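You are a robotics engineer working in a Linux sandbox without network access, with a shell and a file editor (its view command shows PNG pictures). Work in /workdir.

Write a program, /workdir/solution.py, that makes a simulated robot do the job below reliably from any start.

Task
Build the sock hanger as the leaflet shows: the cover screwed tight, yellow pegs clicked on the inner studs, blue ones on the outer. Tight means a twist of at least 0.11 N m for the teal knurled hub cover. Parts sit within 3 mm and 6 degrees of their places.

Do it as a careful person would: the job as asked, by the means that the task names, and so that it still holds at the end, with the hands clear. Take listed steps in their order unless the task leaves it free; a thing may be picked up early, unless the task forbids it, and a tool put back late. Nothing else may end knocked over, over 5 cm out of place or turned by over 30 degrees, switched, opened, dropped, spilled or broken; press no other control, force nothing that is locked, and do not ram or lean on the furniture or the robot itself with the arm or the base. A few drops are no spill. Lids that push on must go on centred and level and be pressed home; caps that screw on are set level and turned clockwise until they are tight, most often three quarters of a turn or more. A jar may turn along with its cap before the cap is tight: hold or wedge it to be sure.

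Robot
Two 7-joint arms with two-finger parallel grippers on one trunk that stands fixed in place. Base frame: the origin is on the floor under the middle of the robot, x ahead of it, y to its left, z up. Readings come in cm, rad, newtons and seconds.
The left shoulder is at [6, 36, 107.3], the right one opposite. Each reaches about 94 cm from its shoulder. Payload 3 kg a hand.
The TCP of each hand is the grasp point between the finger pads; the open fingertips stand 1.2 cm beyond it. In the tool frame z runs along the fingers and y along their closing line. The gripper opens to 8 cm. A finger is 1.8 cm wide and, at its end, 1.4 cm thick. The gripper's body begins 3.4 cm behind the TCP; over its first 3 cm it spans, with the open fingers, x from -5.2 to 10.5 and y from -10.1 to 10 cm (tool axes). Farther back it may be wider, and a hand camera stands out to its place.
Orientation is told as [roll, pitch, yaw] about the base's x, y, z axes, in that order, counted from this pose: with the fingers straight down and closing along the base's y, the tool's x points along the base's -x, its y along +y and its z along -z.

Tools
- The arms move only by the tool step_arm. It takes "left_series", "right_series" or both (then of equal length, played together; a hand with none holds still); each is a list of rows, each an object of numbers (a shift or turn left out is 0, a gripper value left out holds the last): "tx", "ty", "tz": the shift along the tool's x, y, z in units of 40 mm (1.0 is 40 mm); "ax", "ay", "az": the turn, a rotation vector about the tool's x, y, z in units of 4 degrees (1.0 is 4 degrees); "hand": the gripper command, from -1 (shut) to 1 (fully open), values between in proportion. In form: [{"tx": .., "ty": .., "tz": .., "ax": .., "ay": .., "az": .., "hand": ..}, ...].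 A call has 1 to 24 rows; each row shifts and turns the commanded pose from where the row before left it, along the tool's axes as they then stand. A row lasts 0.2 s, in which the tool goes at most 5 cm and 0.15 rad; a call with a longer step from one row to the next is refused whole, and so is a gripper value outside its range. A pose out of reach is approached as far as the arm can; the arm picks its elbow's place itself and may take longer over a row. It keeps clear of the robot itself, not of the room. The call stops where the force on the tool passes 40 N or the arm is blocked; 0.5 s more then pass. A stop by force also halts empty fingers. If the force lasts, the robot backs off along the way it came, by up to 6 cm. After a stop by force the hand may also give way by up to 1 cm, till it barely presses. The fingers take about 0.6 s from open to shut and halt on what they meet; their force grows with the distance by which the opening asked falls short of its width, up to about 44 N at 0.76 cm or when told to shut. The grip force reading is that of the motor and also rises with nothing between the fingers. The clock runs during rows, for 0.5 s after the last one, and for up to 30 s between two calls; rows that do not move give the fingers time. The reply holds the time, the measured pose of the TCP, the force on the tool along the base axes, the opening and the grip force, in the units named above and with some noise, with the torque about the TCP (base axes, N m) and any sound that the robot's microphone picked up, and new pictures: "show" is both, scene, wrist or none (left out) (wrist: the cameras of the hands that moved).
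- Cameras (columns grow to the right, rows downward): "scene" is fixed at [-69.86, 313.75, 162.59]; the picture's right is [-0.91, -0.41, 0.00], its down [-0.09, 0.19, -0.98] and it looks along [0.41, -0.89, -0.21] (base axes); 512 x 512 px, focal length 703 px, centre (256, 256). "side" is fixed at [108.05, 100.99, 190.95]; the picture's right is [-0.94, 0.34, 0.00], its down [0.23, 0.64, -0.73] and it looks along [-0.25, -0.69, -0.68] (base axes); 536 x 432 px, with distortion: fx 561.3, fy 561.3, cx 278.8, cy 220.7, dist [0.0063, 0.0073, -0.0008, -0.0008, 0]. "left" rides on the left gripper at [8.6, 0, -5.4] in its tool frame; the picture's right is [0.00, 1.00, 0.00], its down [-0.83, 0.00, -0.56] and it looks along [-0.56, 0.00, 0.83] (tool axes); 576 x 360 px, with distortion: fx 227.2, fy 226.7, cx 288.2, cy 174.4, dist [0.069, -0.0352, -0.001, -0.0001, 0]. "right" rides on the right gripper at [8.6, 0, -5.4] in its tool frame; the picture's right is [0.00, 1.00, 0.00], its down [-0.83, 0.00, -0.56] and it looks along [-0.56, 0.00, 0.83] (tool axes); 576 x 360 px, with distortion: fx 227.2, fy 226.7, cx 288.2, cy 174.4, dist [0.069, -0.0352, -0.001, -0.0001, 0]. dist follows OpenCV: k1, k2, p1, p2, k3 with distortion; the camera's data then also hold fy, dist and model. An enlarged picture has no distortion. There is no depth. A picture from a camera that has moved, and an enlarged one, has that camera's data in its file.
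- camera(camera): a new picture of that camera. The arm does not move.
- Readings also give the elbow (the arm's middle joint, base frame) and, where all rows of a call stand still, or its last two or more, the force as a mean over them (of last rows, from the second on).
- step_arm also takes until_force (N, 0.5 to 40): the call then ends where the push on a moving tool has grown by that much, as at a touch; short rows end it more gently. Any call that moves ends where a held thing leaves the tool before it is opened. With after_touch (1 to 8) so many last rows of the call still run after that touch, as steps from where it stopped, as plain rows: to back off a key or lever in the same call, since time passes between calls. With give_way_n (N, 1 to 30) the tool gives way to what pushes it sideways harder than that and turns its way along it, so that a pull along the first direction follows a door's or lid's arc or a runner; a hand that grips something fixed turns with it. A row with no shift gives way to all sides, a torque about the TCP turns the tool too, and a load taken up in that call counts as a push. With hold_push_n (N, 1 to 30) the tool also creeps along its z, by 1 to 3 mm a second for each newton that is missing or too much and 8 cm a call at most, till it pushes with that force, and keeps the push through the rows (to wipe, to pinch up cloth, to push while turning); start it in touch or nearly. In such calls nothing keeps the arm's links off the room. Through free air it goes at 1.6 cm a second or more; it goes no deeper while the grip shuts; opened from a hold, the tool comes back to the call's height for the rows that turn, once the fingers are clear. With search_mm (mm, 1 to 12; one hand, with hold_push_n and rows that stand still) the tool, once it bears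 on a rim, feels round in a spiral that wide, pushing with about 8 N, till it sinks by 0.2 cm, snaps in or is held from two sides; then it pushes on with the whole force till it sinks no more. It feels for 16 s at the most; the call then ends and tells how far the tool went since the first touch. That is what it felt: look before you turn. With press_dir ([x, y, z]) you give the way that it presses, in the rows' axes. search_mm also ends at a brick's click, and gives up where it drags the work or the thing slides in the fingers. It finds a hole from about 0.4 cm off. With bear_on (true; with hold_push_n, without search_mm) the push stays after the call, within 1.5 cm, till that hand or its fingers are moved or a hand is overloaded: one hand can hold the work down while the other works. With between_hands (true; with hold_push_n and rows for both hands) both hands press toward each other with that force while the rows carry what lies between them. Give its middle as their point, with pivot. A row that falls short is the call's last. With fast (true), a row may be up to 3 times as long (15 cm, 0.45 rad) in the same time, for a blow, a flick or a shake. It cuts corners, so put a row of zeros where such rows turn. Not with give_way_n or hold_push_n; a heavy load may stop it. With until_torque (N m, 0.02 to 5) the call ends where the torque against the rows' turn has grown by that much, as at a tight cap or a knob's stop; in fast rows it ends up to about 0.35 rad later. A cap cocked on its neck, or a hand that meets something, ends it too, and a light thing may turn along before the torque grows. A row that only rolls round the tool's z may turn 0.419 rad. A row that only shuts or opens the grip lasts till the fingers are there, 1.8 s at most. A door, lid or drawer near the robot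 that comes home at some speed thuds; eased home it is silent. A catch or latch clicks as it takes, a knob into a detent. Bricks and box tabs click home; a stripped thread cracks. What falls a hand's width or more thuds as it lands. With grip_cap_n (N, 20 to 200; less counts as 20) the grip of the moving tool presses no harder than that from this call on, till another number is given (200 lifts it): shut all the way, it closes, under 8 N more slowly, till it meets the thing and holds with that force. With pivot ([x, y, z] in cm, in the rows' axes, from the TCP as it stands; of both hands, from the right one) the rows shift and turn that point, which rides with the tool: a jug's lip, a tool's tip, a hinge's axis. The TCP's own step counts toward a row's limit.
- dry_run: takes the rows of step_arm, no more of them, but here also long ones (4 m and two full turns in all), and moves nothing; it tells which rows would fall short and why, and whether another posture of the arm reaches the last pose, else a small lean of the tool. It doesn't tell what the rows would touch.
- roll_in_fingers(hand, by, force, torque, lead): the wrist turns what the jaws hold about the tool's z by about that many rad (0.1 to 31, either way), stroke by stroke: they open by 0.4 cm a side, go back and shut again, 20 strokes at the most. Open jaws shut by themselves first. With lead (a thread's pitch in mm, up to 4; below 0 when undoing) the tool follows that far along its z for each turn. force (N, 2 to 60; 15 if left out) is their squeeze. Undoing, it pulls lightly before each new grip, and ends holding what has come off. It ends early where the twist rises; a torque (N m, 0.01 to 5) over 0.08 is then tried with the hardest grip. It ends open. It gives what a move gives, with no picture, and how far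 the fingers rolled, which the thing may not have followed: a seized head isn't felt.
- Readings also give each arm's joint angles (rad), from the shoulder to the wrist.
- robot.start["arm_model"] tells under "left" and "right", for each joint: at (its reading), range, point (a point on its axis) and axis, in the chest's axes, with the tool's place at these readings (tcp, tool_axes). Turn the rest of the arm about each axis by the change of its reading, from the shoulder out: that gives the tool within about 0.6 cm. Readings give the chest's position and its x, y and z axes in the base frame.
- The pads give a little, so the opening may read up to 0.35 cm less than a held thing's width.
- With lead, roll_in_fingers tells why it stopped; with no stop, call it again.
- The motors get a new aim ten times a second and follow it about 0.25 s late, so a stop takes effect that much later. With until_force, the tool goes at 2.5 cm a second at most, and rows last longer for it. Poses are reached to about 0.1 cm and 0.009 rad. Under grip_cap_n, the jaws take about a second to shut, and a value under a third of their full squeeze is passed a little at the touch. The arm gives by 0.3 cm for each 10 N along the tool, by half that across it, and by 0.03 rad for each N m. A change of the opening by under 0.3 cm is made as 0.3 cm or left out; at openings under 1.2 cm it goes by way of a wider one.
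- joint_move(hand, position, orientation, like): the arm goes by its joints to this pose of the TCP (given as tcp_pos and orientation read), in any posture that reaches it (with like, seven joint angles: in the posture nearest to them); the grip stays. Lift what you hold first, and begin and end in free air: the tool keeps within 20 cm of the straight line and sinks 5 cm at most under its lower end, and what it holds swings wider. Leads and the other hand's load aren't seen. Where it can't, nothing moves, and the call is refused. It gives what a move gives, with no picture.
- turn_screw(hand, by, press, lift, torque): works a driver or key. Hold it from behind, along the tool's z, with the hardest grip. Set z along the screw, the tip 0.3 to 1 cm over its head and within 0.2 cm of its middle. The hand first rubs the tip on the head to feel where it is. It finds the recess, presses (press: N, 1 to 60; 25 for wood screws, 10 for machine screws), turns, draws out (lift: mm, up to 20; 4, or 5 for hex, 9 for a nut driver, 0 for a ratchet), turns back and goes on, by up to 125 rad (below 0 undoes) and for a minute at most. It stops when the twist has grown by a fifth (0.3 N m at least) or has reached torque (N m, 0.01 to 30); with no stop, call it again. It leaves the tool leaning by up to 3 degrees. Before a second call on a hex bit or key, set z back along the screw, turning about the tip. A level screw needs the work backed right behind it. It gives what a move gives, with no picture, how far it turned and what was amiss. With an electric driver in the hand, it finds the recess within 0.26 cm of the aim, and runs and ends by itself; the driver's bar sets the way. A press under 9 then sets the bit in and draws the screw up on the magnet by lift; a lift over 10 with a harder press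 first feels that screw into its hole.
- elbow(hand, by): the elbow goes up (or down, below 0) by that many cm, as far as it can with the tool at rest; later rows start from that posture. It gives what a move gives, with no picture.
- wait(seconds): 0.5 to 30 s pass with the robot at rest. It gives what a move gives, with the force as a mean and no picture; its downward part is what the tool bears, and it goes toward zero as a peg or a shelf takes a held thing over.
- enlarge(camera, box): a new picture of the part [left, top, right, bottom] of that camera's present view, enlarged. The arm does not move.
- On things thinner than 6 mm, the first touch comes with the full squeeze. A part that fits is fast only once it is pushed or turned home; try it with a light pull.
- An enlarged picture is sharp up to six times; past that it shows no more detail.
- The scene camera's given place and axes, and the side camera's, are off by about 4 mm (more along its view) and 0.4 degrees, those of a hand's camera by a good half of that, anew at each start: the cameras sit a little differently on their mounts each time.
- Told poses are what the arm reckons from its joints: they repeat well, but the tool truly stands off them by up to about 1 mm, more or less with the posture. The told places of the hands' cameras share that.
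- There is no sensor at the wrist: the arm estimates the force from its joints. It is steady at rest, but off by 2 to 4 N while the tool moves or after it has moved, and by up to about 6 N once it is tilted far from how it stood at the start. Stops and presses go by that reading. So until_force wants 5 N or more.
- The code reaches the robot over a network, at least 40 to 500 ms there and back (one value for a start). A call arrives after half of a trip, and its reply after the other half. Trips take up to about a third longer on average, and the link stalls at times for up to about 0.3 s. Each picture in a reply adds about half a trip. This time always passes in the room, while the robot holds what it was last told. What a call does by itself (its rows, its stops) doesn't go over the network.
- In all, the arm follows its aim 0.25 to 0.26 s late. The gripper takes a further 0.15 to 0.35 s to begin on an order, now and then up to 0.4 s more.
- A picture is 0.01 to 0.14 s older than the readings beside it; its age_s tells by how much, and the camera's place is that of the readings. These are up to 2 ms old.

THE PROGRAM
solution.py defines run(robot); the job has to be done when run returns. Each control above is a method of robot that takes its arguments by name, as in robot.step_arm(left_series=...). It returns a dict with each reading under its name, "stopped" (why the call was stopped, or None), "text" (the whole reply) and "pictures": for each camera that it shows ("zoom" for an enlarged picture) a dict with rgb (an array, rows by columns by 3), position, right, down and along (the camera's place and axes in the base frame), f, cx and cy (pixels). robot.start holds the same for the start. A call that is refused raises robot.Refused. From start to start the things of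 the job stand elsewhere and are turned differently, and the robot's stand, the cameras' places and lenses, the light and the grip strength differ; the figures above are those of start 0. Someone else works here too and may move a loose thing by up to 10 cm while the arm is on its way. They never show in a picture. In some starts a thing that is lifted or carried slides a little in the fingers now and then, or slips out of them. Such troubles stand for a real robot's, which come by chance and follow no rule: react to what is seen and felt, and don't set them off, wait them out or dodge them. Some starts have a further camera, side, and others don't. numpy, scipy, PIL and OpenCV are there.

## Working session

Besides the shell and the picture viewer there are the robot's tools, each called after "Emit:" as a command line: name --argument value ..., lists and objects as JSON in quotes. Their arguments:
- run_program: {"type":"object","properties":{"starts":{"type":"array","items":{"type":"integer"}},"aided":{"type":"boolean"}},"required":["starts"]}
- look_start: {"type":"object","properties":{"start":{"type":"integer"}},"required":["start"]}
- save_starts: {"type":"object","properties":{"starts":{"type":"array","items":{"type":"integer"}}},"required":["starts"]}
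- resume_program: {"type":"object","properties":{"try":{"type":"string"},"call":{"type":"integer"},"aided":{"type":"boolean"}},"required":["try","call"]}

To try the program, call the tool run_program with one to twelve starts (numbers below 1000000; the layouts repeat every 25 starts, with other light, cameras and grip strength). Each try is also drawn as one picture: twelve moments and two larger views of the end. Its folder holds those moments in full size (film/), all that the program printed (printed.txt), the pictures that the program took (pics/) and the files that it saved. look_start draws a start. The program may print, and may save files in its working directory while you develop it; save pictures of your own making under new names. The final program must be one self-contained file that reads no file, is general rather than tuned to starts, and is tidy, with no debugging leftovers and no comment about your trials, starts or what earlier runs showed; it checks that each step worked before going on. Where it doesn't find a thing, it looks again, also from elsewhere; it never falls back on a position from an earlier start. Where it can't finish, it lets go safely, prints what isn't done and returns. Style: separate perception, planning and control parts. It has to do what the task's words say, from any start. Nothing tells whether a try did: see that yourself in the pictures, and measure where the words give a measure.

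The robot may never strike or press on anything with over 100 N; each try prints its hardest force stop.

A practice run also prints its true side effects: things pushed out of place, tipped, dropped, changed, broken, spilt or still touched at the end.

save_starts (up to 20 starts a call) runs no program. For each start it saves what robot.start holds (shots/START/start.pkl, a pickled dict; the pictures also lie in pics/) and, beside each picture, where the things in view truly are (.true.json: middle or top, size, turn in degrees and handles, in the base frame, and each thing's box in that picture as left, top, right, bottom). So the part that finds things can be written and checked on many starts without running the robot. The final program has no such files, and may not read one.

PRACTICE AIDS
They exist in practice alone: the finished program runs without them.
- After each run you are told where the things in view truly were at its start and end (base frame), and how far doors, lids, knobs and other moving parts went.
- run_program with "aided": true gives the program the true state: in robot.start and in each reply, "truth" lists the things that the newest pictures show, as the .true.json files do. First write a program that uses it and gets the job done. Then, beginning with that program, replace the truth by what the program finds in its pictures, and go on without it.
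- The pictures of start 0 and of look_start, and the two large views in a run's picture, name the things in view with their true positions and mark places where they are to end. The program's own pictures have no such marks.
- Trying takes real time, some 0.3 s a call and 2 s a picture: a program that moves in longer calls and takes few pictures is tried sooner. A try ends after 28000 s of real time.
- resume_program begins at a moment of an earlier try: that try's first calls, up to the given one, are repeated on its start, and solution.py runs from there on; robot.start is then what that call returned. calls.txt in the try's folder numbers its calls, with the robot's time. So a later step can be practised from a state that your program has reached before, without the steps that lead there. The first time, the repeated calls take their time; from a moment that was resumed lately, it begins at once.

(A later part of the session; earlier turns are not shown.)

```bash
cd /workdir; cat src/30_view.py src/35_fit.py
```

```text
# ============================================================================
# Perception
# ============================================================================

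GAMMA = 2.0


def even_tones(light):
    """Light on a scale on which edges in shadow count as much as bright ones."""
    return 22 * np.sqrt(255 * light ** (1 / GAMMA) + 8.0)


class View:
    """One picture with its camera; `mount` corrects the told place and axes of the camera."""

    def __init__(self, picture, mount=np.zeros(6), blockers=()):
        self.rgb = np.ascontiguousarray(picture["rgb"])
        self.told = frame(picture["position"], np.array([picture[k] for k in ("right", "down", "along")]).T)
        self.focal = np.array([picture["f"], picture.get("fy", picture["f"])], float)
        self.centre = np.array([picture["cx"], picture["cy"]], float) - 0.5
        self.dist = np.array(picture["dist"], float) if "dist" in picture else None
        self.size = np.array(self.rgb.shape[1::-1])
        self.blockers = list(blockers)
        self.light = cv2.GaussianBlur((self.rgb.astype(np.float32) / 255) ** GAMMA, (0, 0), 0.8)
        self.remount(mount)

    def remount(self, mount):
        self.pose = self.told @ twist_frame(mount)
        self.position = self.pose[:3, 3]

    def local(self, points):
        return (points - self.position) @ self.pose[:3, :3]

    def project(self, points):
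        local = self.local(np.asarray(points, float))
        depth = np.maximum(local[..., 2], 0.5)
        x, y = local[..., 0] / depth, local[..., 1] / depth
        if self.dist is not None:
            k1, k2, p1, p2, k3 = self.dist
            r2 = np.minimum(x * x + y * y, 2.4)
            gain = 1 + r2 * (k1 + r2 * (k2 + r2 * k3))
            x, y = (x * gain + 2 * p1 * x * y + p2 * (r2 + 2 * x * x),
                    y * gain + p1 * (r2 + 2 * y * y) + 2 * p2 * x * y)
        return np.stack([x, y], -1) * self.focal + self.centre

    def covers(self, points, border=4):
        pixels = self.project(points)
        return (self.local(points)[..., 2] > 1) & ((pixels > border) & (pixels < self.size - 1 - border)).all(-1)

    def scale(self, point):
        """Pixels per cm at that point."""
        return self.focal[0] / max(self.local(np.asarray(point, float))[2], 1.0)

    def sample(self, pixels, image=None):
        """Colours at an (n, m, 2) array of pixels."""
        pixels = pixels.astype(np.float32)
        return cv2.remap(self.light if image is None else image, pixels[..., 0], pixels[..., 1],
                         cv2.INTER_LINEAR, borderMode=cv2.BORDER_REPLICATE)


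def edge_normals(view, pose, points, tangents):
    """Pixels of own-frame points, and the unit vectors across and along their edges."""
    pixels = view.project(apply(pose, points))
    along = view.project(apply(pose, points + 0.01 * tangents)) - pixels
    along /= np.linalg.norm(along, axis=1, keepdims=True) + 1e-9
    return pixels, along[:, ::-1] * (1, -1), along


def find_edges(view, pixels, across, along, reach):
    """For each pixel the offset to the best image edge within reach, and that edge's strength."""
    span = int(math.ceil(reach * 1.5)) + 4
    steps = np.arange(-span, span + 1)
    line = pixels[:, None] + steps[None, :, None] * across[:, None]
    light = sum(view.sample(line + k * along[:, None]) for k in (-2.5, -1.25, 0, 1.25, 2.5)) / 5
    rows = np.arange(len(pixels))
    strength, slope = (np.linalg.norm(p[:, 2:] - p[:, :-2], axis=2) / 2 for p in (even_tones(light), light))
    middle = strength[:, 2:-2]
    peak = (middle >= strength[:, 1:-3]) & (middle >= strength[:, 3:-1])
    merit = np.where(peak, middle, 0) * np.exp(-(steps[3:-3] / reach) ** 2)
    best = merit.argmax(1) + 2
    found = np.where(merit.max(1) > 0, strength[rows, best], 0.0)
    best += slope[rows[:, None], best[:, None] + (-1, 0, 1)].argmax(1) - 1
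    left, middle, right = (slope[rows, best + k] for k in (-1, 0, 1))
    fine = np.clip(0.5 * (left - right) / np.minimum(left - 2 * middle + right, -1e-7), -0.5, 0.5)
    return steps[best + 1] + fine, found


class Fit:
    """A fitted pose; `support` is the share of the part's visible edges that the picture confirms."""

    def __init__(self, pose, support, count):
        self.pose, self.support, self.count = pose, support, count


ON_TABLE = (2.0, 2.0, 0.03, 0.0, 0.0, 0.3)
ROUND = (2.0, 2.0, 0.03, 0.0, 0.0, 0.0)
STAGES = (0.3, 0.2, 0.12, 0.07, 0.04, 0.03)


def match_edges(shape, pose, view, reach, blockers=()):
    """Own-frame edge points with their pixels, normals, offsets to the image edges and weights."""
    points, tangents = shape.trace(view, pose, blockers, spacing=4.0)[2:]
    if len(points) == 0:
        return None
    pixels, across, along = edge_normals(view, pose, points, tangents)
    reach = max(reach * view.scale(apply(pose, points.mean(0))), 1.6)
    offset, strength = find_edges(view, pixels, across, along, reach)
    return points, pixels, across, offset, np.clip((strength - 1.5) / 6, 0, 1), reach


def robust_step(slopes, offsets, weights, widths, drift, sigma):
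    """The parameter step that best explains the offsets, under a Gaussian prior."""
    step = np.zeros(len(sigma))
    for _ in range(5):
        weight = weights / (1 + ((offsets - slopes @ step) / widths) ** 2) ** 2 / (20 + 10 * widths ** 2)
        step = np.linalg.solve(slopes.T @ (slopes * weight[:, None]) + np.diag(sigma ** -2.0),
                               slopes.T @ (weight * offsets) - drift / sigma ** 2)
    return step


def fit_pose(shape, start, views, sigma=ON_TABLE, stages=STAGES, blockers=(), pivot=(0, 0, 0)):
    """Refines a pose on image edges; sigma is the freedom along and about the part's own axes."""
    sigma = np.array(sigma, float)
    free = np.flatnonzero(sigma)
    twist = np.zeros(6)

    def placed(change):
        return start @ frame(pivot) @ twist_frame(change) @ frame(-np.array(pivot, float))

    for reach in stages:
        rows = []
        for view in views:
            found = match_edges(shape, placed(twist), view, reach, blockers)
            if found:
                points, pixels, across, offset, weight, width = found
                slopes = [((view.project(apply(placed(twist + 1e-4 * np.eye(6)[k]), points)) - pixels) * across).sum(1)
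                          for k in free]
                rows.append((np.array(slopes).T / 1e-4, offset, weight, np.full(len(offset), 0.5 * width)))
        if not rows:
            return Fit(start, 0.0, 0)
        twist[free] += robust_step(*map(np.concatenate, zip(*rows)), twist[free], sigma[free])
    return rate_pose(shape, placed(twist), views, blockers)


def rate_pose(shape, pose, views, blockers=()):
    hits = []
    for view in views:
        found = match_edges(shape, pose, view, 0.12, blockers)
        if found:
            hits.append(found[4] * (np.abs(found[3]) < max(0.4 * found[5], 1.0)))
    hits = np.concatenate(hits) if hits else np.zeros(0)
    return Fit(pose, float(hits.mean()) if len(hits) else 0.0, len(hits))


def search_pose(shape, start, view, spans, step, blockers=(), pivot=(0, 0, 0), lever=5.0):
    """The best pose on a grid round the start; spans are half widths along and about the own axes."""
    points, tangents = shape.trace(view, start, blockers, spacing=6.0)[2:]
    if len(points) < 10:
        return start
    pick = np.linspace(0, len(points) - 1, min(len(points), 300)).astype(int)
    points, tangents = points[pick], tangents[pick]
    across = edge_normals(view, start, points, tangents)[1].astype(np.float32)
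    blur = max(0.5 * step * view.scale(apply(start, points.mean(0))), 0.7)
    image = cv2.GaussianBlur(even_tones(view.light), (0, 0), blur)
    slope_u, slope_v = (cv2.Sobel(image, cv2.CV_32F, a, b) * (blur / 8) for a, b in ((1, 0), (0, 1)))
    axes = [np.linspace(-span, span, 2 * int(math.ceil(span * (1 if k < 3 else lever) / step)) + 1)
            for k, span in enumerate(spans)]
    shifts = np.array(list(itertools.product(*axes[:3])))
    best = (-np.inf, start)
    for turn in itertools.product(*axes[3:]):
        turned = (points - pivot) @ rotation(turn).T + pivot
        pixels = view.project(apply(start, turned[None] + shifts[:, None]))
        du, dv = view.sample(pixels, slope_u), view.sample(pixels, slope_v)
        square = np.linalg.norm(du * across[:, :1] + dv * across[:, 1:], axis=2)
        skew = np.linalg.norm(du * across[:, 1:] - dv * across[:, :1], axis=2)
        score = (np.maximum(square - skew, 0) / (square + 10)).mean(1)
        k = score.argmax()
        if score[k] > best[0]:
            best = (score[k], start @ frame(shifts[k] + pivot, rotation(turn)) @ frame(-np.array(pivot, float)))
    return best[1]


def fit_mount(shape, poses, views, mount):
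    """The camera's error on its mount, and the part's pose, from several views of one resting part."""
    count = len(views)
    sigma = np.array([0.3] * 3 + [0.004] * 3 + [3.0, 3.0, 3.0, 0.5] + [0.03] * (3 * count))
    start = poses[0]
    state = np.concatenate([mount, np.zeros(4 + 3 * count)])

    def arrange(values, k):
        views[k].remount(values[:6])
        return shifted(start @ flat_frame(*values[6:10]), *values[10 + 3 * k:13 + 3 * k])

    for stage, reach in enumerate((0.06, 0.08, 0.06, 0.04, 0.03, 0.03)):
        rows = []
        for k, view in enumerate(views):
            pose = arrange(state, k)
            points, pixels, across, offset, weight, width = match_edges(shape, pose if stage else poses[k], view, reach)
            target = pixels + offset[:, None] * across
            pixels = view.project(apply(pose, points))
            slopes = []
            for nudge in 1e-4 * np.eye(len(state)):
                moved = apply(arrange(state + nudge, k), points)
                slopes.append(((view.project(moved) - pixels) * across).sum(1) / 1e-4)
            rows.append((np.array(slopes).T, ((target - pixels) * across).sum(1), weight,
                         np.full(len(offset), 0.5 * width if stage else 15.0)))
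        state += robust_step(*map(np.concatenate, zip(*rows)), state, sigma)
    for view in views:
        view.remount(state[:6])
    return state[:6], start @ flat_frame(*state[6:10])
```

```bash
cd /workdir; cat src/40_survey.py src/42_bench.py
```

```text
HUES = {"wood": (12, 34, 0.5), "yellow": (36, 62, 0.5), "teal": (168, 203, 0.25), "blue": (208, 245, 0.4)}

# Maps of the table top: rows run along x, columns along y.
MAP_CORNER, MAP_CELL, MAP_SIZE = np.array([42.0, -62.0]), 0.2, (320, 620)
MAP_POINTS = MAP_CORNER + MAP_CELL * np.indices(MAP_SIZE).transpose(1, 2, 0)


def map_value(layer, points):
    cells = np.clip(((points[..., :2] - MAP_CORNER) / MAP_CELL).round().astype(int), 0, np.array(MAP_SIZE) - 1)
    return layer[cells[..., 0], cells[..., 1]]


def map_paint(layer, outline, value):
    cv2.fillConvexPoly(layer, ((outline - MAP_CORNER) / MAP_CELL).round().astype(np.int32)[:, ::-1], value)


def map_peak(layer):
    return MAP_POINTS[np.unravel_index(layer.argmax(), layer.shape)]


def map_disc(diameter):
    return cv2.getStructuringElement(cv2.MORPH_ELLIPSE, (int(diameter / MAP_CELL) | 1,) * 2)


def map_blobs(mask):
    """The points of each connected patch, the largest first."""
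    count, labels = cv2.connectedComponents(mask.astype(np.uint8))
    return sorted((MAP_POINTS[labels == k] for k in range(1, count)), key=len, reverse=True)


def silhouette(view, things, margin):
    """The pixels that (shape, pose) pairs cover, widened by `margin` pixels."""
    mask = np.zeros(view.rgb.shape[:2], np.uint8)
    for shape, pose in things:
        for piece in shape.pieces:
            points = apply(pose, piece)
            points = points[view.local(points)[:, 2] > 0.5]
            if len(points) > 2:
                cv2.fillConvexPoly(mask, cv2.convexHull(view.project(points).round().astype(np.int32)), 1)
    return cv2.dilate(mask, np.ones((2 * margin + 1,) * 2, np.uint8)) > 0


def colour_layers(view):
    """Pictures of where each of the parts' colours shows, balanced on the grey of the table."""
    rgb = 255 * view.light ** (1 / GAMMA)
    pale = np.ptp(rgb, axis=2) < 0.3 * rgb.max(2)
    grey = np.median(rgb[pale & (rgb.max(2) > 35)], axis=0) if pale.mean() > 0.1 else np.full(3, 90.0)
    hue, saturation, value = cv2.split(cv2.cvtColor((rgb / grey).astype(np.float32), cv2.COLOR_RGB2HSV))
    layers = {name: (hue > low) & (hue < high) & (saturation > least) & (value > 0.15)
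              for name, (low, high, least) in HUES.items()}
    layers["grey"] = (saturation < 0.13) & (value > 0.4)
    layers["white"] = np.log(np.clip((rgb / grey).min(2), 0.6, 4.0))
    layers["open"] = ~silhouette(view, view.blockers, 6)
    return {name: layer.astype(np.float32) for name, layer in layers.items()}


class Survey:
    """Pictures from above, merged into maps of the table top."""

    def __init__(self, views, table=None):
        self.views = views
        self.layers = [colour_layers(view) for view in views]
        self.table = self.measure_table() if table is None else table
        self.top = self.find_top()
        self.backdrop = self.find_backdrop()
        inside = np.zeros(MAP_SIZE, np.uint8)
        map_paint(inside, self.top + (-6, 0), 1)
        self.field = (inside > 0) & (self.backdrop == 0)

    def stack(self, name, z, stride=1):
        """One layer of every picture laid on the level z, and where each picture shows that level."""
        grid = MAP_POINTS[::stride, ::stride]
        points = np.dstack([grid, np.full(grid.shape[:2], z)])
        values, seen = [], []
        for view, layers in zip(self.views, self.layers):
            pixels = view.project(points)
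            values.append(view.sample(pixels, layers[name]))
            seen.append(view.sample(pixels, layers["open"]) * view.covers(points))
        return np.array(values), np.array(seen, np.float32)

    def merged(self, name, height):
        """The layer at a height over the table; pictures from straight above count most."""
        values, seen = self.stack(name, self.table + height)
        for weight, view in zip(seen, self.views):
            slant = ((MAP_POINTS - view.position[:2]) ** 2).sum(2) / (view.position[2] - self.table) ** 2
            weight /= (1 + slant) ** 4
        return (values * seen).sum(0) / (seen.sum(0) + 1e-6)

    def share(self, name, bodies):
        """For each row of points the share that shows the colour, over all pictures that hold it."""
        shown, seen = 0.0, 1e-6
        for view, layers in zip(self.views, self.layers):
            pixels = view.project(bodies)
            weight = view.sample(pixels, layers["open"]) * view.covers(bodies)
            shown, seen = shown + (view.sample(pixels, layers[name]) * weight).sum(1), seen + weight.sum(1)
        return shown / seen

    def nearest_views(self, point, count=2):
        views = [view for view in self.views if view.covers(point, 30)]
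        return sorted(views, key=lambda view: np.linalg.norm(view.position - point))[:count]

    def measure_table(self):
        """The level at which the teal parts of all pictures fall on each other."""
        def agreement(z):
            values, seen = self.stack("teal", z + 0.7, stride=2)
            shared = (values * seen).sum(0)
            return (shared ** 2 - ((values * seen) ** 2).sum(0)).sum() / ((shared * (seen.sum(0) - 1)).sum() + 1)

        coarse = max(np.arange(62.0, 88.0), key=agreement)
        return max(coarse + np.arange(-0.8, 0.9, 0.2), key=agreement)

    def find_top(self):
        """The outline of the table top: its near edge, and as far as its grey goes to both sides."""
        grey = self.merged("grey", 0)
        ys = np.arange(-45.0, 45.0, 0.5)

        def contrast(edge):
            line = np.stack([edge[0] + edge[1] * ys, ys], 1)
            return sum(np.sign(d) * map_value(grey, line + (d, 0)).mean() for d in (-2.0, -1.0, -0.3, 0.3, 1.0, 2.0))

        x, slope = max(itertools.product(np.arange(45.0, 66.0, 0.2), np.arange(-0.12, 0.121, 0.01)), key=contrast)
        rows = (MAP_POINTS[:, 0, 0] > x + 3) & (MAP_POINTS[:, 0, 0] < x + 25)
        ys = MAP_POINTS[0, grey[rows].mean(0) > 0.6, 1]
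        far = MAP_POINTS[-1, 0, 0]
        return hull_of([(x + slope * y + ahead, y) for y in (ys.min(), ys.max()) for ahead in (0, far - x)])

    def find_backdrop(self):
        """Heights of what stands along the far side, the leaflet above all, taken as a steep ramp."""
        other = (self.merged("white", 0) > 0.4) | (self.merged("yellow", 0) > 0.5)
        other = cv2.morphologyEx(other.astype(np.uint8), cv2.MORPH_OPEN, map_disc(2.6))
        mask = np.zeros(MAP_SIZE, np.uint8)
        for points in map_blobs(other):
            if points[:, 0].max() > MAP_POINTS[-1, 0, 0] - 3:
                map_paint(mask, hull_of(np.vstack([points, points + (20, 0)])), 1)
        return np.minimum(1.5 * MAP_CELL * cv2.distanceTransform(mask, cv2.DIST_L2, 5), 30)

    def discs(self):
        """The teal discs as (centre, radius, direction of a hook or None)."""
        teal = ((self.merged("teal", 0.6) > 0.5) & self.field).astype(np.uint8)
        depth = MAP_CELL * cv2.distanceTransform(cv2.morphologyEx(teal, cv2.MORPH_CLOSE, map_disc(2.4)), cv2.DIST_L2, 5)
        discs = []
        while depth.max() > 3.0:
            radius = float(depth.max())
            near = np.linalg.norm(MAP_POINTS - map_peak(depth), axis=2) < radius + 1
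            centre = MAP_POINTS[near & (depth > radius - 0.5)].mean(0)
            depth[near] = 0
            angles = np.radians(np.arange(0, 360, 2.0))
            rays = centre + np.stack([np.cos(angles), np.sin(angles)], 1)[:, None] * np.arange(5.8, 8.0, 0.2)[:, None]
            along = map_value(teal, rays).mean(1)
            rod = np.maximum(along - np.maximum(np.roll(along, 7), np.roll(along, -7)), 0) ** 4
            discs.append((centre, radius, float(np.angle(rod @ np.exp(1j * angles))) if rod.max() > 0.1 else None))
        return discs

    def bars(self, count, spared=()):
        """Up to `count` white bars of an arm's size, as arm poses; `spared` outlines are left out."""
        white = self.merged("white", 1.2)
        ridge = np.clip(cv2.morphologyEx(white, cv2.MORPH_TOPHAT, map_disc(3.4)) / 0.45, 0, 1).astype(np.float32)
        ridge *= self.field
        for outline in spared:
            map_paint(ridge, outline, 0)
        offsets = (np.indices((75, 75)).transpose(1, 2, 0) - 37) * MAP_CELL
        angles = np.radians(np.arange(0, 180, 3.0))
        scores = []
        for angle in angles:
            along, across = np.abs(offsets @ heading(angle)), np.abs(offsets @ heading(angle + math.pi / 2))
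            core, flank = (along < 6.9) & (across < 0.6), (along < 6.9) & (across > 1.1) & (across < 1.7)
            scores.append(cv2.filter2D(ridge, -1, (core / core.sum() - 0.7 * flank / flank.sum()).astype(np.float32)))
        scores, bars = np.array(scores), []
        while scores.max() > 0.45 and len(bars) < count:
            k, *cell = np.unravel_index(scores.argmax(), scores.shape)
            middle, angle = MAP_POINTS[tuple(cell)], angles[k]
            offset = MAP_POINTS - middle
            taken = (np.abs(offset @ heading(angle)) < 9) & (np.abs(offset @ heading(angle + math.pi / 2)) < 1.2)
            for j in np.flatnonzero(np.abs(wrap(angles - angle, math.pi)) < 0.35):
                scores[j][taken] = 0
            if depth_in(self.top, middle) > -1:
                bars.append(self.arm_on_bar(white, middle, angle))
        return bars

    def arm_on_bar(self, white, middle, angle):
        """The arm's pose, its hole being the darker of the bar's two ends."""
        poses = [flat_frame(*middle, self.table, angle + turn) @ frame((-ARM_MIDDLE, 0, 0)) for turn in (0, math.pi)]
        pose = fit_pose(ARM, poses[0], self.nearest_views(np.append(middle, self.table)), pivot=(ARM_MIDDLE, 0, 0)).pose
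        poses = [pose, pose @ flat_frame(2 * ARM_MIDDLE, 0, 0, math.pi)]
        hole = [(x, y, 0) for x in (-0.2, 0, 0.2) for y in (-0.15, 0.15)]
        return min(poses, key=lambda pose: map_value(white, apply(pose, hole)).mean())

    def board(self):
        """The pose of the wooden board that the pegs stand on, or None."""
        values, seen = self.stack("wood", self.table + BOARD_TOP)
        wood = cv2.morphologyEx(((values * seen).max(0) > 0.6).astype(np.uint8), cv2.MORPH_OPEN, map_disc(0.8))
        for points in map_blobs(cv2.morphologyEx(wood * self.field, cv2.MORPH_CLOSE, map_disc(2.4))):
            centre, size, angle = cv2.minAreaRect(points.astype(np.float32))
            if min(size) > 1.5 * BOARD_HALF[1] and max(size) < 2.6 * BOARD_HALF[0]:
                pose = flat_frame(*centre, self.table, math.radians(angle + 90 * (size[0] < size[1])))
                return fit_pose(BOARD, pose, self.nearest_views(pose[:3, 3]), stages=(0.6,) + STAGES).pose
        return None

    def standing_peg(self, pose):
        """The peg that stands near this pose, or None."""
        shifts = np.array(list(itertools.product(np.arange(-0.6, 0.7, 0.2), np.arange(-0.6, 0.7, 0.2), [0.0])))
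        body = np.array([(x, y, z) for x in (-0.45, 0.45) for y in (-0.3, 0.3) for z in (2.4, 3.0, 4.2, 5.0, 5.8)])
        shares = {colour: self.share(colour, apply(pose, shifts[:, None] + body)) for colour in STUDS}
        colour = max(shares, key=lambda name: shares[name].max())
        return Thing(colour, pose) if shares[colour].max() > 0.68 else None


class Bench:
    """What is known to be on the table, and which places of the hanger are filled."""

    def __init__(self):
        self.table = self.top = self.backdrop = self.hub = self.board = None
        self.loose = []
        self.filled = set()

    def seat(self, kind, spoke=0):
        return self.hub.pose @ seat_frame(kind, spoke)

    def vacant(self, kind):
        return [k for k in range(1 if kind == "cover" else SPOKES) if (kind, k) not in self.filled]

    def supply(self, kind):
        return [thing for thing in self.loose if thing.kind == kind]

    def fitted(self):
        return [Thing(kind, self.seat(kind, spoke)) for kind, spoke in sorted(self.filled)]

    def others(self):
        """Everything but the hanger."""
        return self.loose + [self.board] * (self.board is not None)

    def things(self, without=None):
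        return [thing for thing in [self.hub] + self.fitted() + self.others() if thing is not without]

    def blockers(self, target):
        """The things that may hide a part of the target."""
        return [(thing.shape, thing.pose) for thing in self.things(target) if thing.kind != "board"
                and 0.6 < np.linalg.norm(thing.middle - target.middle) < 16]

    def relevel(self, table):
        """Takes a better measure of the table's height."""
        for thing in self.others():
            thing.pose = shifted(thing.pose, z=table - self.table)
        self.table = table

    def read(self, survey, held=None):
        """Takes over what a survey shows; tells whether it holds the hub."""
        discs = sorted(survey.discs(), key=lambda disc: -disc[1] - (disc[2] is not None))
        if not discs or (discs[0][2] is None and (self.hub is None or discs[0][1] < 4.5)):
            return False
        self.read_hub(survey, *discs[0])
        self.top, self.backdrop = survey.top, survey.backdrop
        wanted = {kind: len(self.vacant(kind)) - (kind == held) for kind in ("arm", "cover", *STUDS)}
        self.loose = []
        for centre, _, _ in discs[1:1 + wanted["cover"]]:
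            pose = flat_frame(*centre, self.table, 0)
            self.loose.append(Thing("cover", fit_pose(COVER, pose, survey.nearest_views(pose[:3, 3]), ROUND).pose))
        spared = [thing.outline for thing in self.fitted() if thing.kind == "arm"]
        self.loose += [Thing("arm", pose) for pose in survey.bars(wanted["arm"], spared)]
        pose = survey.board()
        self.board = None if pose is None else Thing("board", pose)
        if self.board:
            self.loose += filter(None, (survey.standing_peg(pose @ frame(pin)) for pin in BOARD_PINS))
        return True

    def read_hub(self, survey, centre, radius, hook):
        yaw = yaw_of(self.hub.pose) if hook is None else hook - HOOK_ANGLE
        self.hub = Thing("hub", flat_frame(*centre, survey.table, yaw))
        freedom = (1, 1, 1.0 if self.table is None else 0, 0, 0, 0.05)
        self.hub.pose = fit_pose(HUB, self.hub.pose, survey.nearest_views(self.hub.middle, 4), freedom,
                                 (0.6, 0.45) + STAGES, self.blockers(self.hub)).pose
        self.table = survey.table = self.hub.pose[2, 3]
```

```bash
cd /workdir; cat src/45_plan.py src/50_control.py
```

```text
# ============================================================================
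# Planning
# ============================================================================

FINGERS_DOWN = np.diag([-1.0, 1.0, -1.0])
CAMERA_IN_TOOL = frame((8.6, 0, -5.4), np.array([[0, 1, 0], [-0.8267, 0, -0.5626], [-0.5626, 0, 0.8267]]).T)
ALL_ROUND = np.radians(np.arange(0, 360, 15))
ARM_HOLD, KNOB_HOLD, PEG_HOLD = 3.3, 2.0, 4.7


def tool_pose(position, yaw, lean=0.0):
    """Fingers down, the camera on the side opposite to `yaw`; a lean lifts the camera's side."""
    return frame(position, rotation((0, 0, yaw)) @ rotation((0, lean, 0)) @ FINGERS_DOWN)


def tool_angles(pose):
    """The yaw and the lean of a tool pose."""
    yaw = math.atan2(-pose[0, 1], pose[1, 1])
    return yaw, math.atan2(-heading(yaw) @ pose[:2, 2], -pose[2, 2])


def vantage(point, yaw, lean, distance):
    """The tool pose from which the camera looks straight at a point."""
    camera = tool_pose((0, 0, 0), yaw, lean) @ CAMERA_IN_TOOL
    return tool_pose(point - apply(camera, (0, 0, distance)), yaw, lean)


class Reach:
    """Where one arm can put its tool."""

    def __init__(self, shoulder):
        self.shoulder = shoulder
        self.sign = math.copysign(1.0, shoulder[1])

    def middle_yaw(self, position):
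        """The tool's yaw at which the last joint stands in the middle of its range."""
        return math.atan2(position[1] - self.shoulder[1], position[0] - self.shoulder[0]) - 0.785 * self.sign

    def wrist_turn(self, pose):
        return wrap(tool_angles(pose)[0] - self.middle_yaw(pose[:3, 3]))

    def slack(self, pose):
        """How many cm are left before the arm is stretched."""
        flange = pose[:3, 3] - 20.7 * pose[:3, 2] - self.shoulder
        along = flange @ pose[:3, 2]
        return 71.9 - math.hypot(math.sqrt(max(flange @ flange - along ** 2, 0.0)) - 8.8, along)

    def strain(self, pose):
        """A cost that grows toward the arm's limits and is infinite beyond them."""
        slack, turn = self.slack(pose), abs(self.wrist_turn(pose))
        if slack < 0.9 or turn > 2.72:
            return math.inf
        return 0.4 * max(3.5 - slack, 0) + 2 * max(turn - 2.4, 0)

    def drawn_in(self, pose):
        """The pose, moved toward the shoulder as far as it takes to reach it."""
        toward = self.shoulder[:2] - pose[:2, 3]
        while self.slack(pose) < 1.5:
            pose = shifted(pose, *(0.5 * toward / np.linalg.norm(toward)))
        return pose

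    def path(self, start, goal, step):
        """Poses from start to goal, turning the wrist the way that its range allows."""
        (yaw0, lean0), (yaw1, lean1) = tool_angles(start), tool_angles(goal)
        turn = self.wrist_turn(goal) - self.wrist_turn(start) + self.middle_yaw(goal[:3, 3]) - self.middle_yaw(start[:3, 3])
        rolls = [rotvec(tool_pose(p[:3, 3], *tool_angles(p))[:3, :3].T @ p[:3, :3]) for p in (start, goal)]
        shift = goal[:3, 3] - start[:3, 3]
        angle = math.hypot(turn, lean1 - lean0) + np.linalg.norm(rolls[1] - rolls[0])
        count = max(1, math.ceil(np.linalg.norm(shift) / step), math.ceil(angle / min(0.14, 0.06 * step)))
        return [tool_pose(start[:3, 3] + t * shift, yaw0 + t * turn, lean0 + t * (lean1 - lean0))
                @ frame(axes=rotation(rolls[0] + t * (rolls[1] - rolls[0])))
                for t in np.arange(1, count + 1) / count]


class Terrain:
    """The heights of the table and of some things on it, each widened by a margin."""

    def __init__(self, bench, things, margin):
        heights = np.zeros(MAP_SIZE, np.float32)
        pieces = [apply(thing.pose, piece) for thing in things for piece in thing.shape.pieces]
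        for piece in sorted(pieces, key=lambda points: points[:, 2].max()):
            map_paint(heights, hull_of(piece), float(piece[:, 2].max() - bench.table))
        self.table = bench.table
        self.heights = cv2.dilate(np.maximum(heights, bench.backdrop), map_disc(2 * margin + 0.1))

    def clearance(self, points):
        return float((points[:, 2] - self.table - map_value(self.heights, points)).min())

    def bare(self, points):
        return not map_value(self.heights, points).any()

    def elbow_room(self):
        """A map of the distance to the nearest thing."""
        return MAP_CELL * cv2.distanceTransform((self.heights == 0).astype(np.uint8), cv2.DIST_L2, 5)


class Grip:
    """A way to hold a part: the tool's pose in the part's frame, the jaws' opening before and their width on it."""

    def __init__(self, pose, opening, width, cost=0.0):
        self.pose, self.opening, self.width, self.cost = pose, opening, width, cost


def tip_height(lean):
    """How far the TCP stands above the lowest corner of the fingertips."""
    return FINGERTIP * math.cos(lean) + FINGER_HALF * abs(math.sin(lean))


def side_grip(along=ARM_HOLD, yaw=0.0, lean=0.0, cost=0.0):
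    return Grip(tool_pose((along, 0, 0.35 + tip_height(lean)), yaw, lean), 2.4, 1.33, cost)


def stud_grip(yaw, lean):
    corner = np.append(0.45 * heading(yaw) + (STUDS["yellow"], 0), ARM_SIDE + 0.12)
    position = corner - apply(tool_pose((0, 0, 0), yaw, lean), (-FINGER_HALF, 0, FINGERTIP))
    return Grip(tool_pose(position, yaw, lean), 2.2, 0.5, 3 + 6 * lean)


def knob_grip(yaw, lean=0.0):
    return Grip(tool_pose((0, 0, KNOB_HOLD + 0.5 * abs(lean)), yaw, lean), 4.6, 3.08, 8 * abs(lean))


PEG_GRIPS = [Grip(tool_pose((0, 0, PEG_HOLD), yaw, lean), 2.7, 1.65, 8 * abs(lean))
             for yaw in (math.pi / 2, -math.pi / 2) for lean in np.arange(-0.25, 0.51, 0.05)]
PEG_GRIPS += [Grip(tool_pose((0, 0, PEG_HOLD), yaw), 2.3, 1.14, 2.0) for yaw in (0, math.pi)]
CARRY_GRIPS = {
    "hub": [Grip(tool_pose((0, 0, 1.75 + tip_height(lean)), yaw, lean), 3.0, 0.72, 8 * lean)
            for yaw in ALL_ROUND for lean in (0.0, 0.1, 0.2, 0.3, 0.4)],
    "arm": [side_grip(along, yaw, lean, abs(along - ARM_MIDDLE) / 4 + 5 * lean)
            for along in (ARM_MIDDLE, 3.3, 8.6, 1.0, 11.0) for yaw in (0, math.pi) for lean in (0.0, 0.2, 0.4)]
    + [stud_grip(yaw, lean) for yaw in ALL_ROUND for lean in np.arange(0.1, 0.75, 0.07)],
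    "cover": [knob_grip(yaw, lean) for yaw in ALL_ROUND for lean in (0.0, 0.15, 0.3, 0.45)],
    "yellow": PEG_GRIPS,
    "blue": PEG_GRIPS,
}
FIT_GRIPS = {"arm": [side_grip()], "cover": [knob_grip(yaw) for yaw in ALL_ROUND], "yellow": PEG_GRIPS, "blue": PEG_GRIPS}
# The knob of the screwed-on cover, held so that the gripper's body lies between two spokes and
# the camera rides above the pegs.
HANGER_GRIPS = [Grip(tool_pose((0, 0, ARM_SIDE + 2.2), k * math.pi / 3, 0.13), 4.6, 3.08) for k in range(SPOKES)]


class Transfer:
    """A plan: this hand takes that thing by this grip and brings it to the goal."""

    def __init__(self, cost, hand, thing, grip, goal, spoke):
        self.cost, self.hand, self.thing, self.grip, self.goal, self.spoke = cost, hand, thing, grip, goal, spoke


def plan_transfer(hands, thing, grips, goals, at_start, at_goal):
    """The cheapest way to bring a thing to one of the goals, given as (pose, cost, spoke); None if there is none."""
    options = []
    for hand, grip in itertools.product(hands, grips):
        start = thing.pose @ grip.pose
        cost = grip.cost + hand.reach.strain(start)
        if cost == math.inf or start[2, 2] > -0.6:
            continue
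        turn = hand.reach.wrist_turn(start)
        cost += 0.1 * abs(turn - hand.reach.wrist_turn(hand.pose))
        for goal, extra, spoke in goals:
            end = goal @ grip.pose
            total = cost + extra + hand.reach.strain(end) + 0.15 * abs(hand.reach.wrist_turn(end) - turn)
            if total < math.inf:
                options.append(Transfer(total, hand, thing, grip, goal, spoke))
    for option in sorted(options, key=lambda option: option.cost):
        points = apply(option.grip.pose, gripper_cloud(option.grip.opening))
        if at_start.clearance(apply(thing.pose, points)) > 0.1 and at_goal.clearance(apply(option.goal, points)) > 0.1:
            return option
    return None


def cheapest(plans):
    return min(filter(None, plans), key=lambda plan: plan.cost, default=None)


def distance_to(thing, point):
    return -depth_in(thing.outline, point)


def footprint(things):
    return np.vstack([apply(thing.pose, thing.shape.cloud) for thing in things])


def plan_fitting(bench, hand, thing):
    """How to bring a loose part to a vacant place of the hanger, or None."""
    goals = []
    around = Terrain(bench, [other for other in bench.others() if other is not thing], 0.6)
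    for spoke in bench.vacant(thing.kind):
        seat = bench.seat(thing.kind, spoke)
        if thing.kind == "cover":
            goals += [(seat @ flat_frame(0, 0, 0, yaw), 0.0, spoke) for yaw in ALL_ROUND[::3]]
        elif thing.kind == "arm" and around.bare(apply(seat, ARM.cloud)):
            goals.append((seat, 0.05 * distance_to(thing, bench.hub.middle), spoke))
        elif thing.kind in STUDS and depth_in(bench.top, seat[:2, 3]) > 1.0:
            goals += [(seat @ flat_frame(0, 0, 0, yaw), 0.0, spoke) for yaw in (0, math.pi)]
    at_start = Terrain(bench, bench.things(thing), 0.2)
    at_goal = at_start if thing.kind in STUDS else around
    return plan_transfer([hand], thing, FIT_GRIPS[thing.kind], goals, at_start, at_goal)


def free_spots(bench, hand, thing, site):
    """Places, as goals, where a thing lies clear of the hanger's site and the hand can take it for fitting."""
    around = Terrain(bench, bench.things(thing), 1.0)
    grips = FIT_GRIPS[thing.kind]
    yaws = [yaw_of(thing.pose)] + [-math.pi / 2, math.pi / 2, 0.0] * (thing.kind != "cover")
    spots = []
    for x, y, yaw in itertools.product(np.arange(54.0, 84.0, 2.5), np.arange(-46.0, 52.0, 2.5), yaws):
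        pose = flat_frame(x, y, bench.table, yaw)
        points = apply(pose, thing.shape.cloud)
        if (np.linalg.norm(points[:, :2] - site[:2, 3], axis=1).min() > STAR_RADIUS + 2.5 and around.bare(points)
                and min(depth_in(bench.top, p) for p in hull_of(points)) > 2):
            way = np.linalg.norm(apply(pose, thing.shape.corners.mean(0)) - thing.corners.mean(0))
            spots.append((pose, 0.1 * way + abs(wrap(yaw - yaws[0])), None))
    spots.sort(key=lambda spot: spot[1])
    usable = (spot for spot in spots if any(
        hand.reach.strain(spot[0] @ grip.pose) < 0.3
        and around.clearance(apply(spot[0] @ grip.pose, gripper_cloud(grip.opening))) > 0.1 for grip in grips))
    return list(itertools.islice(usable, 25))


def site_cost(bench, left, right, pose, room):
    """How ill a pose of the hub suits the work that is left; `room` maps the distance to what must stay."""
    centre = pose[:3, 3]
    spare, inside = map_value(room, centre) - STAR_RADIUS, depth_in(bench.top, centre)
    if spare < 0.7 or inside < 9:
        return math.inf
    knob = tool_pose(centre + (ARM_SIDE + KNOB_HOLD) * UP, right.middle_yaw(centre))
    cost = 2 * max(2.5 - spare, 0) + 0.5 * max(STAR_RADIUS - 1 - inside, 0) + 3 * right.strain(knob)
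    cost += sum(left.strain(pose @ spoke_frame(k) @ FIT_GRIPS["arm"][0].pose) for k in bench.vacant("arm"))
    return cost


def standing_room(bench):
    """The distance to the things that are not to be moved out of the way."""
    return Terrain(bench, [thing for thing in bench.others() if thing.kind == "board"], 0).elbow_room()


def plan_site(bench, left, right):
    """The pose of the hub at which both hands can work on the hanger and it has room to turn, or None."""
    room = standing_room(bench)
    around = Terrain(bench, bench.others(), 1.0)
    now = bench.hub.pose
    sites = []
    for x, y in itertools.product(np.arange(60.0, 73.0), np.arange(-8.0, 20.0)):
        crowd = sum(np.clip(STAR_RADIUS + 1 - distance_to(thing, (x, y)), 0, 12) * (0.04 if thing.kind == "arm" else 0.2)
                    for thing in bench.loose)
        poses = [flat_frame(x, y, now[2, 3], yaw) for yaw in np.radians(np.arange(0, 60, 5))]
        costs = [site_cost(bench, left, right, pose, room) for pose in poses]
        if min(costs) < math.inf:
            sites.append((min(costs) + crowd + 0.02 * math.dist((x, y), now[:2, 3]), poses[int(np.argmin(costs))]))
    options = []
    for cost, site in sorted(sites, key=lambda site: site[0])[:30]:
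        for k in range(SPOKES):
            pose = site @ flat_frame(0, 0, 0, k * math.pi / 3)
            points = apply(pose @ inverse(now), footprint([bench.hub] + bench.fitted()))
            overhang = max(-min(depth_in(bench.top, p) for p in hull_of(points)), 0)
            turn = abs(wrap(yaw_of(pose) - yaw_of(now)))
            options.append((cost + site_cost(bench, left, right, pose, room) + 0.3 * turn + 0.2 * overhang
                            + 3 * (not around.bare(points)), pose))
    cost, pose = min(options, key=lambda option: option[0], default=(math.inf, None))
    return pose if cost < math.inf else None


def plan_turn(bench, reach, kind):
    """The angle by which to turn the hanger so that many vacant studs of a kind come within easy reach."""
    def easy(seat):
        tools = [seat @ tool_pose((0, 0, PEG_HOLD), yaw) for yaw in (math.pi / 2, -math.pi / 2)]
        return depth_in(bench.top, seat[:2, 3]) > 1.5 and min(map(reach.strain, tools)) < 0.3

    def merit(angle):
        hub = bench.hub.pose @ flat_frame(0, 0, 0, angle)
        counts = {colour: sum(easy(hub @ seat_frame(colour, k)) for k in bench.vacant(colour)) for colour in STUDS}
        return 10 * counts[kind] + sum(counts.values()) - 0.2 * abs(angle)

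    return max((angle for angle in np.radians(np.arange(-180, 181, 5)) if abs(angle) > 0.1), key=merit)


def plan_route(reach, start, goal, points, terrain):
    """Waypoints up, across and down that keep the tool's points above the terrain."""
    level = max(pose[2, 3] + 0.9 - terrain.clearance(apply(pose, points)) for pose in [start] + reach.path(start, goal, 1.2))
    route = [shifted(pose, z=level - pose[2, 3]) for pose in (start, goal) if level > pose[2, 3] + 0.05]
    return route + [goal]


# ============================================================================
# Control
# ============================================================================

FULL_OPENING = 8.0


class Mishap(Exception):
    """A step did not go as planned; the table has to be looked over again."""


class Load:
    """A thing in the jaws, with its pose in the tool's frame."""

    def __init__(self, thing, held, grip):
        self.thing, self.held, self.grip = thing, held, grip


class Hand:
    """One arm with its gripper and camera."""

    def __init__(self, rig, side):
        self.rig, self.side = rig, side
        start = rig.reading
        self.reach = Reach(np.array(start["chest position"]) + start["arm_model"][side]["point"][0])
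        self.lens = start["pictures"][side]
        self.mount, self.calibrated = np.zeros(6), False
        self.bias, self.offset, self.skew = np.zeros(3), np.zeros(3), np.eye(3)
        self.load = None

    def read(self, name):
        return self.rig.reading[f"{self.side}_{name}"]

    @property
    def position(self):
        return self.read("tcp_pos") + self.offset + self.bias

    @property
    def pose(self):
        """The tool's pose as read, brought in line with the camera's place in the last picture."""
        turn = Rotation.from_euler("xyz", self.read("orientation")).as_matrix()
        return frame(self.position, self.skew @ turn @ FINGERS_DOWN)

    @property
    def width(self):
        return self.read("grip_width")

    @property
    def push(self):
        """The force with which the tool presses down."""
        return self.read("force")[2]

    @property
    def load_pose(self):
        return self.pose @ self.load.held

    def tool_for(self, pose):
        """The tool's pose that puts the load at this pose."""
        return pose @ inverse(self.load.held)

    def step(self, rows, **options):
        """Plays rows; tells whether nothing stopped them."""
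        return not self.rig.call("step_arm", **{f"{self.side}_series": rows}, **options)["stopped"]

    def move(self, *goals, step=4.5, opening=None, **options):
        """Goes through the poses by `step` cm a row, halting at each; tells whether nothing stopped it."""
        poses = [self.pose]
        for goal in goals:
            poses += self.reach.path(poses[-1], goal, step) + [goal]
        poses.pop()
        for first in range(1, len(poses), 24):
            rows, last = [], poses[first - 1]
            for pose in poses[first:first + 24]:
                change = inverse(last) @ pose
                values = np.concatenate([change[:3, 3] / 4, np.degrees(rotvec(change[:3, :3])) / 4])
                rows.append(dict(zip(("tx", "ty", "tz", "ax", "ay", "az"), map(float, values))))
                if opening is not None:
                    rows[-1]["hand"] = 2 * opening / FULL_OPENING - 1
                last = pose
            if not self.step(rows, **options):
                return False
        return True

    def nudge(self, x=0.0, y=0.0, z=0.0, step=0.5):
        """Shifts the commanded pose along the base axes, whatever the tool bears on."""
        count = max(1, math.ceil(math.hypot(x, y, z) / step))
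        shift = self.pose[:3, :3].T @ (x, y, z) / (4 * count)
        return self.step([dict(zip(("tx", "ty", "tz"), map(float, shift)))] * count + [{}])

    def settle(self, pose):
        """Brings the load to a pose as closely as the arm can."""
        self.move(self.tool_for(pose), step=1.5)
        for _ in range(4):
            error = pose[:3, 3] - self.load_pose[:3, 3]
            if math.hypot(*error[:2]) < 0.055 and abs(error[2]) < 0.08:
                break
            self.nudge(*(0.7 * error))

    def roll(self, angle, step, **options):
        """Turns the tool about its own axis, clockwise as seen from behind it."""
        count = math.ceil(abs(angle) / step)
        return self.step([{"az": math.degrees(angle) / (4 * count)}] * count, **options)

    def open(self, opening):
        self.step([{"hand": 2 * opening / FULL_OPENING - 1}])

    def view_of(self, picture):
        view = View(dict(picture, position=picture["position"] + self.bias), self.mount)
        view.tool = view.told @ inverse(CAMERA_IN_TOOL)
        view.blockers = [(Shape(screens=gripper_pieces(self.width)), view.tool)]
        self.offset = self.offset + view.tool[:3, 3] - self.position
        self.skew = rotation(rotvec(view.tool[:3, :3] @ self.pose[:3, :3].T @ self.skew))
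        return view

    def picture(self):
        return self.view_of(self.rig.call("camera", camera=self.side)["pictures"][self.side])

    def close_up(self, points, border=0.5):
        """An enlarged picture that holds these points."""
        camera = self.pose @ CAMERA_IN_TOOL
        wide = View(dict(self.lens, position=camera[:3, 3], right=camera[:3, 0], down=camera[:3, 1],
                         along=camera[:3, 2]), self.mount)
        pixels = np.clip(wide.project(points), 0, wide.size)
        half = np.ptp(pixels, axis=0) / 2 + border * wide.scale(np.mean(points, axis=0))
        half = wide.size / 2 * np.clip((2 * half / wide.size).max(), 1 / 6, 1)
        middle = np.clip((pixels.min(0) + pixels.max(0)) / 2, half, wide.size - half)
        corners = [int(v) for v in np.concatenate([middle - half, middle + half]).round()]
        return self.view_of(self.rig.call("enlarge", camera=self.side, box=corners)["pictures"]["zoom"])


class Rig:
    """The robot with its latest readings."""

    def __init__(self, robot):
        self.robot, self.reading = robot, dict(robot.start)
        self.left, self.right = self.hands = Hand(self, "left"), Hand(self, "right")

    def call(self, name, **arguments):
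        try:
            reply = getattr(self.robot, name)(**arguments)
        except self.robot.Refused as refusal:
            raise Mishap(f"the robot refused a call: {refusal}") from None
        self.reading.update(reply)
        return reply

    def heard(self, sound):
        return any(line.startswith("heard") and sound in line for line in self.reading["text"].splitlines())
```

```bash
cd /workdir; cat src/55_handling.py
```

```text
class Sighting:
    """How a kind of part is looked for close up: how far off it may be, and what counts as seen."""

    def __init__(self, spans, sigma, pivot, least):
        self.spans, self.sigma, self.pivot, self.least = spans, sigma, pivot, least

    def fit(self, shape, pose, view, blockers=()):
        start = search_pose(shape, pose, view, self.spans, 0.11, blockers, self.pivot)
        fits = [fit_pose(shape, start, [view], self.sigma, blockers=blockers, pivot=self.pivot)]
        if fits[0].support < 0.8:
            fits.append(fit_pose(shape, pose, [view], self.sigma, blockers=blockers, pivot=self.pivot))
        return max(fits, key=lambda fit: fit.support)


RESTING = {
    "hub": Sighting((0.9, 0.9, 0, 0, 0, 0.1), (1, 1, 0.25, 0, 0, 0.2), (0, 0, 0), 0.55),
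    "arm": Sighting((0.7, 0.7, 0, 0, 0, 0.06), (2, 2, 0.05, 0, 0, 0.3), (ARM_MIDDLE, 0, 0), 0.62),
    "cover": Sighting((0.9, 0.9, 0, 0, 0, 0), ROUND, (0, 0, 0), 0.55),
    "yellow": Sighting((0.7, 0.7, 0, 0, 0, 0.1), (1, 1, 0.05, 0.01, 0.01, 0.2), (0, 0, 0), 0.55),
}
HELD = {
    "arm": Sighting((0.6, 0, 0, 0, 0, 0), (0.5, 0.1, 0.1, 0.002, 0.02, 0.01), (ARM_HOLD, 0, 0.8), 0.65),
    "cover": Sighting((0.3, 0.3, 0, 0, 0, 0), (0.3, 0.3, 0.3, 0.02, 0.02, 0), (0, 0, 1.5), 0.55),
    "yellow": Sighting((0.2, 0.2, 0.2, 0, 0, 0), (0.15, 0.15, 0.15, 0.03, 0.03, 0.03), (0, 0, PEG_HOLD), 0.55),
}
RESTING["blue"], HELD["blue"] = RESTING["yellow"], HELD["yellow"]


class Handler:
    """Looking at things, taking them and putting them down."""

    # Camera places over the table as (x, y to the hand's own side); the later rounds look from elsewhere.
    SURVEY_ROUNDS = (((62, 21), (82, 21)), ((60, 42), (76, 42), (70, 4)), ((54, 14), (72, 30), (80, 10)))
    SURVEY_HEIGHT, HOVER = 108.0, 5.5

    def __init__(self, robot):
        self.rig, self.bench = Rig(robot), Bench()

    # Getting about

    def travel(self, hand, goal, opening=None):
        """Goes to a pose over whatever stands in the way."""
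        points = gripper_cloud(round(max(hand.width, opening or 0) + 0.1, 1))
        if hand.load:
            points = np.vstack([points, apply(hand.load.held, hand.load.thing.shape.cloud)])
        terrain = Terrain(self.bench, self.bench.things(), 1.2)
        route = plan_route(hand.reach, hand.pose, goal, points, terrain)
        if not hand.move(*route, step=3.5 if hand.load else 4.5, opening=opening):
            raise Mishap(f"the {hand.side} hand was stopped on its way")
        if hand.load:
            self.check_grip(hand)

    def rise(self, hand, level):
        if hand.position[2] < level:
            hand.move(shifted(hand.pose, z=level - hand.position[2]), step=3)

    def park(self, hand):
        place = np.array([46.0, 46.0 * hand.reach.sign, self.SURVEY_HEIGHT - 6])
        if np.linalg.norm(hand.position - place) > 3:
            self.rise(hand, place[2] - 8)
            hand.move(tool_pose(place, hand.reach.middle_yaw(place) - 0.6 * hand.reach.sign))

    def make_way(self, hand):
        for other in self.rig.hands:
            if other is not hand:
                self.park(other)

    # Looking

    def survey_views(self, places):
        views = []
        for hand in self.rig.hands:
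            self.rise(hand, self.SURVEY_HEIGHT - 14)
        for hand in self.rig.hands:
            if min(y for _, y in places) < 20:
                self.make_way(hand)
            for x, y in places:
                pose = vantage(np.array([x, y * hand.reach.sign, self.SURVEY_HEIGHT]), math.pi, 0.6, 0)
                hand.move(pose, opening=None if hand.load else FULL_OPENING)
                views.append(hand.picture())
                if hand.load:
                    views[-1].blockers.append((hand.load.thing.shape, views[-1].tool @ hand.load.held))
        return views

    def take_stock(self):
        """Finds the hub and all parts that are still to be fitted, from more places while some are missing."""
        bench, views, found = self.bench, [], False
        held = next((hand.load.thing.kind for hand in self.rig.hands if hand.load), None)
        for places in self.SURVEY_ROUNDS:
            views += self.survey_views(places)
            found = bench.read(Survey(views, bench.table), held)
            if found and all(len(bench.supply(kind)) + (kind == held) >= len(bench.vacant(kind)) for kind in FIT_GRIPS):
                return
        if not found:
            raise Mishap("the hub is not to be seen")

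    def locate(self, thing, view, blockers=()):
        """Corrects the pose of a resting thing from a close picture."""
        sighting = RESTING[thing.kind]
        fit = sighting.fit(thing.shape, thing.pose, view, self.bench.blockers(thing) + list(blockers))
        if fit.support < sighting.least:
            raise Mishap(f"the {thing.kind} part is not where it was")
        thing.pose = fit.pose

    def locate_load(self, hand, view):
        """Corrects the pose of the load in the jaws; returns it as something that hides what lies behind."""
        load, sighting = hand.load, HELD[hand.load.thing.kind]
        fit = sighting.fit(load.thing.shape, view.tool @ load.held, view)
        if fit.support < sighting.least:
            raise Mishap(f"the {load.thing.kind} part has shifted in the jaws")
        load.held = inverse(view.tool) @ fit.pose
        return [(load.thing.shape, fit.pose)]

    def calibrate(self, hand):
        """Finds how the camera sits on its mount, from pictures of the hub from four sides."""
        hub, reach = self.bench.hub, hand.reach
        before, views, poses = hub.pose, [], []
        self.make_way(hand)
        for turn, lean in ((1.9, 0.0), (0.5, -0.25), (-0.9, 0.0), (-2.1, 0.45)):
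            yaw = reach.middle_yaw(hub.middle) + turn * reach.sign
            self.travel(hand, reach.drawn_in(shifted(vantage(hub.pose[:3, 3] + UP, yaw, lean, 16), *heading(yaw))), 5.0)
            views.append(hand.close_up(hub.corners, 0.9))
            self.locate(hub, views[-1])
            poses.append(hub.pose)
        mount, hub.pose = fit_mount(HUB, poses, views, hand.mount)
        if rate_pose(HUB, hub.pose, views, self.bench.blockers(hub)).support < 0.65:
            raise Mishap("the pictures of the hub do not agree")
        if any(other.calibrated for other in self.rig.hands):
            hand.bias = hand.bias + (0, 0, before[2, 3] - hub.pose[2, 3])
            hub.pose[2, 3] = before[2, 3]
        self.bench.relevel(hub.pose[2, 3])
        hand.mount, hand.calibrated = mount, True

    # Taking and putting down

    def check_grip(self, hand):
        if abs(hand.width - hand.load.grip.width) > 0.3:
            raise Mishap(f"the {hand.load.thing.kind} part is not in the jaws")

    def take(self, plan, replan):
        """Looks at the thing close up and grips it; `replan` plans anew if it lies otherwise than thought."""
        for _ in range(3):
            hand, thing, grip = plan.hand, plan.thing, plan.grip
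            self.make_way(hand)
            self.travel(hand, shifted(thing.pose @ grip.pose, z=self.HOVER), grip.opening)
            before = thing.pose
            self.locate(thing, hand.close_up(thing.corners, 0.9))
            distance, angle = gap(before, thing.pose)
            if distance < 0.9 and angle < 0.12 and hand.reach.slack(thing.pose @ grip.pose) > 0.4:
                break
            plan = replan()
            if plan is None:
                raise Mishap(f"the {thing.kind} part cannot be taken where it lies")
        else:
            raise Mishap(f"the {plan.thing.kind} part does not keep its place")
        self.close_on(hand, thing, grip)
        return plan

    def close_on(self, hand, thing, grip):
        target = thing.pose @ grip.pose
        if not hand.move(shifted(target, z=2.5), target, step=1.5, until_force=11):
            raise Mishap(f"the fingers met something over the {thing.kind} part")
        error = target[:3, 3] - hand.position
        if np.linalg.norm(error) > 0.16:
            hand.nudge(*(0.8 * error))
        hand.open(0)
        hand.load = Load(thing, inverse(hand.pose) @ thing.pose, grip)
        if thing in self.bench.loose:
            self.bench.loose.remove(thing)
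        self.check_grip(hand)

    def let_go(self, hand, lift=3.5):
        opening = hand.load.grip.opening
        hand.load = None
        hand.open(opening)
        hand.move(shifted(hand.pose, z=lift), step=2)

    def put_down(self, hand, goal):
        thing = hand.load.thing
        self.travel(hand, hand.tool_for(shifted(goal, z=0.8)))
        hand.move(hand.tool_for(shifted(goal, z=-0.03)), step=0.4, until_force=9)
        thing.pose = goal
        if thing is not self.bench.hub:
            self.bench.loose.append(thing)
        self.let_go(hand)

    def fitter(self, kind):
        return self.rig.left if kind == "arm" else self.rig.right

    def set_aside(self, thing, site):
        """Lays a loose thing where it is out of the way and within easy reach."""
        def replan():
            terrain = Terrain(self.bench, self.bench.things(thing), 0.2)
            spots = free_spots(self.bench, self.fitter(thing.kind), thing, site)
            hands = [hand for hand in self.rig.hands if hand.calibrated] or self.rig.hands
            return plan_transfer(hands, thing, CARRY_GRIPS[thing.kind], spots, terrain, terrain)

        plan = replan()
        if plan is None:
            return False
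        plan = self.take(plan, replan)
        self.put_down(plan.hand, plan.goal)
        return True
```

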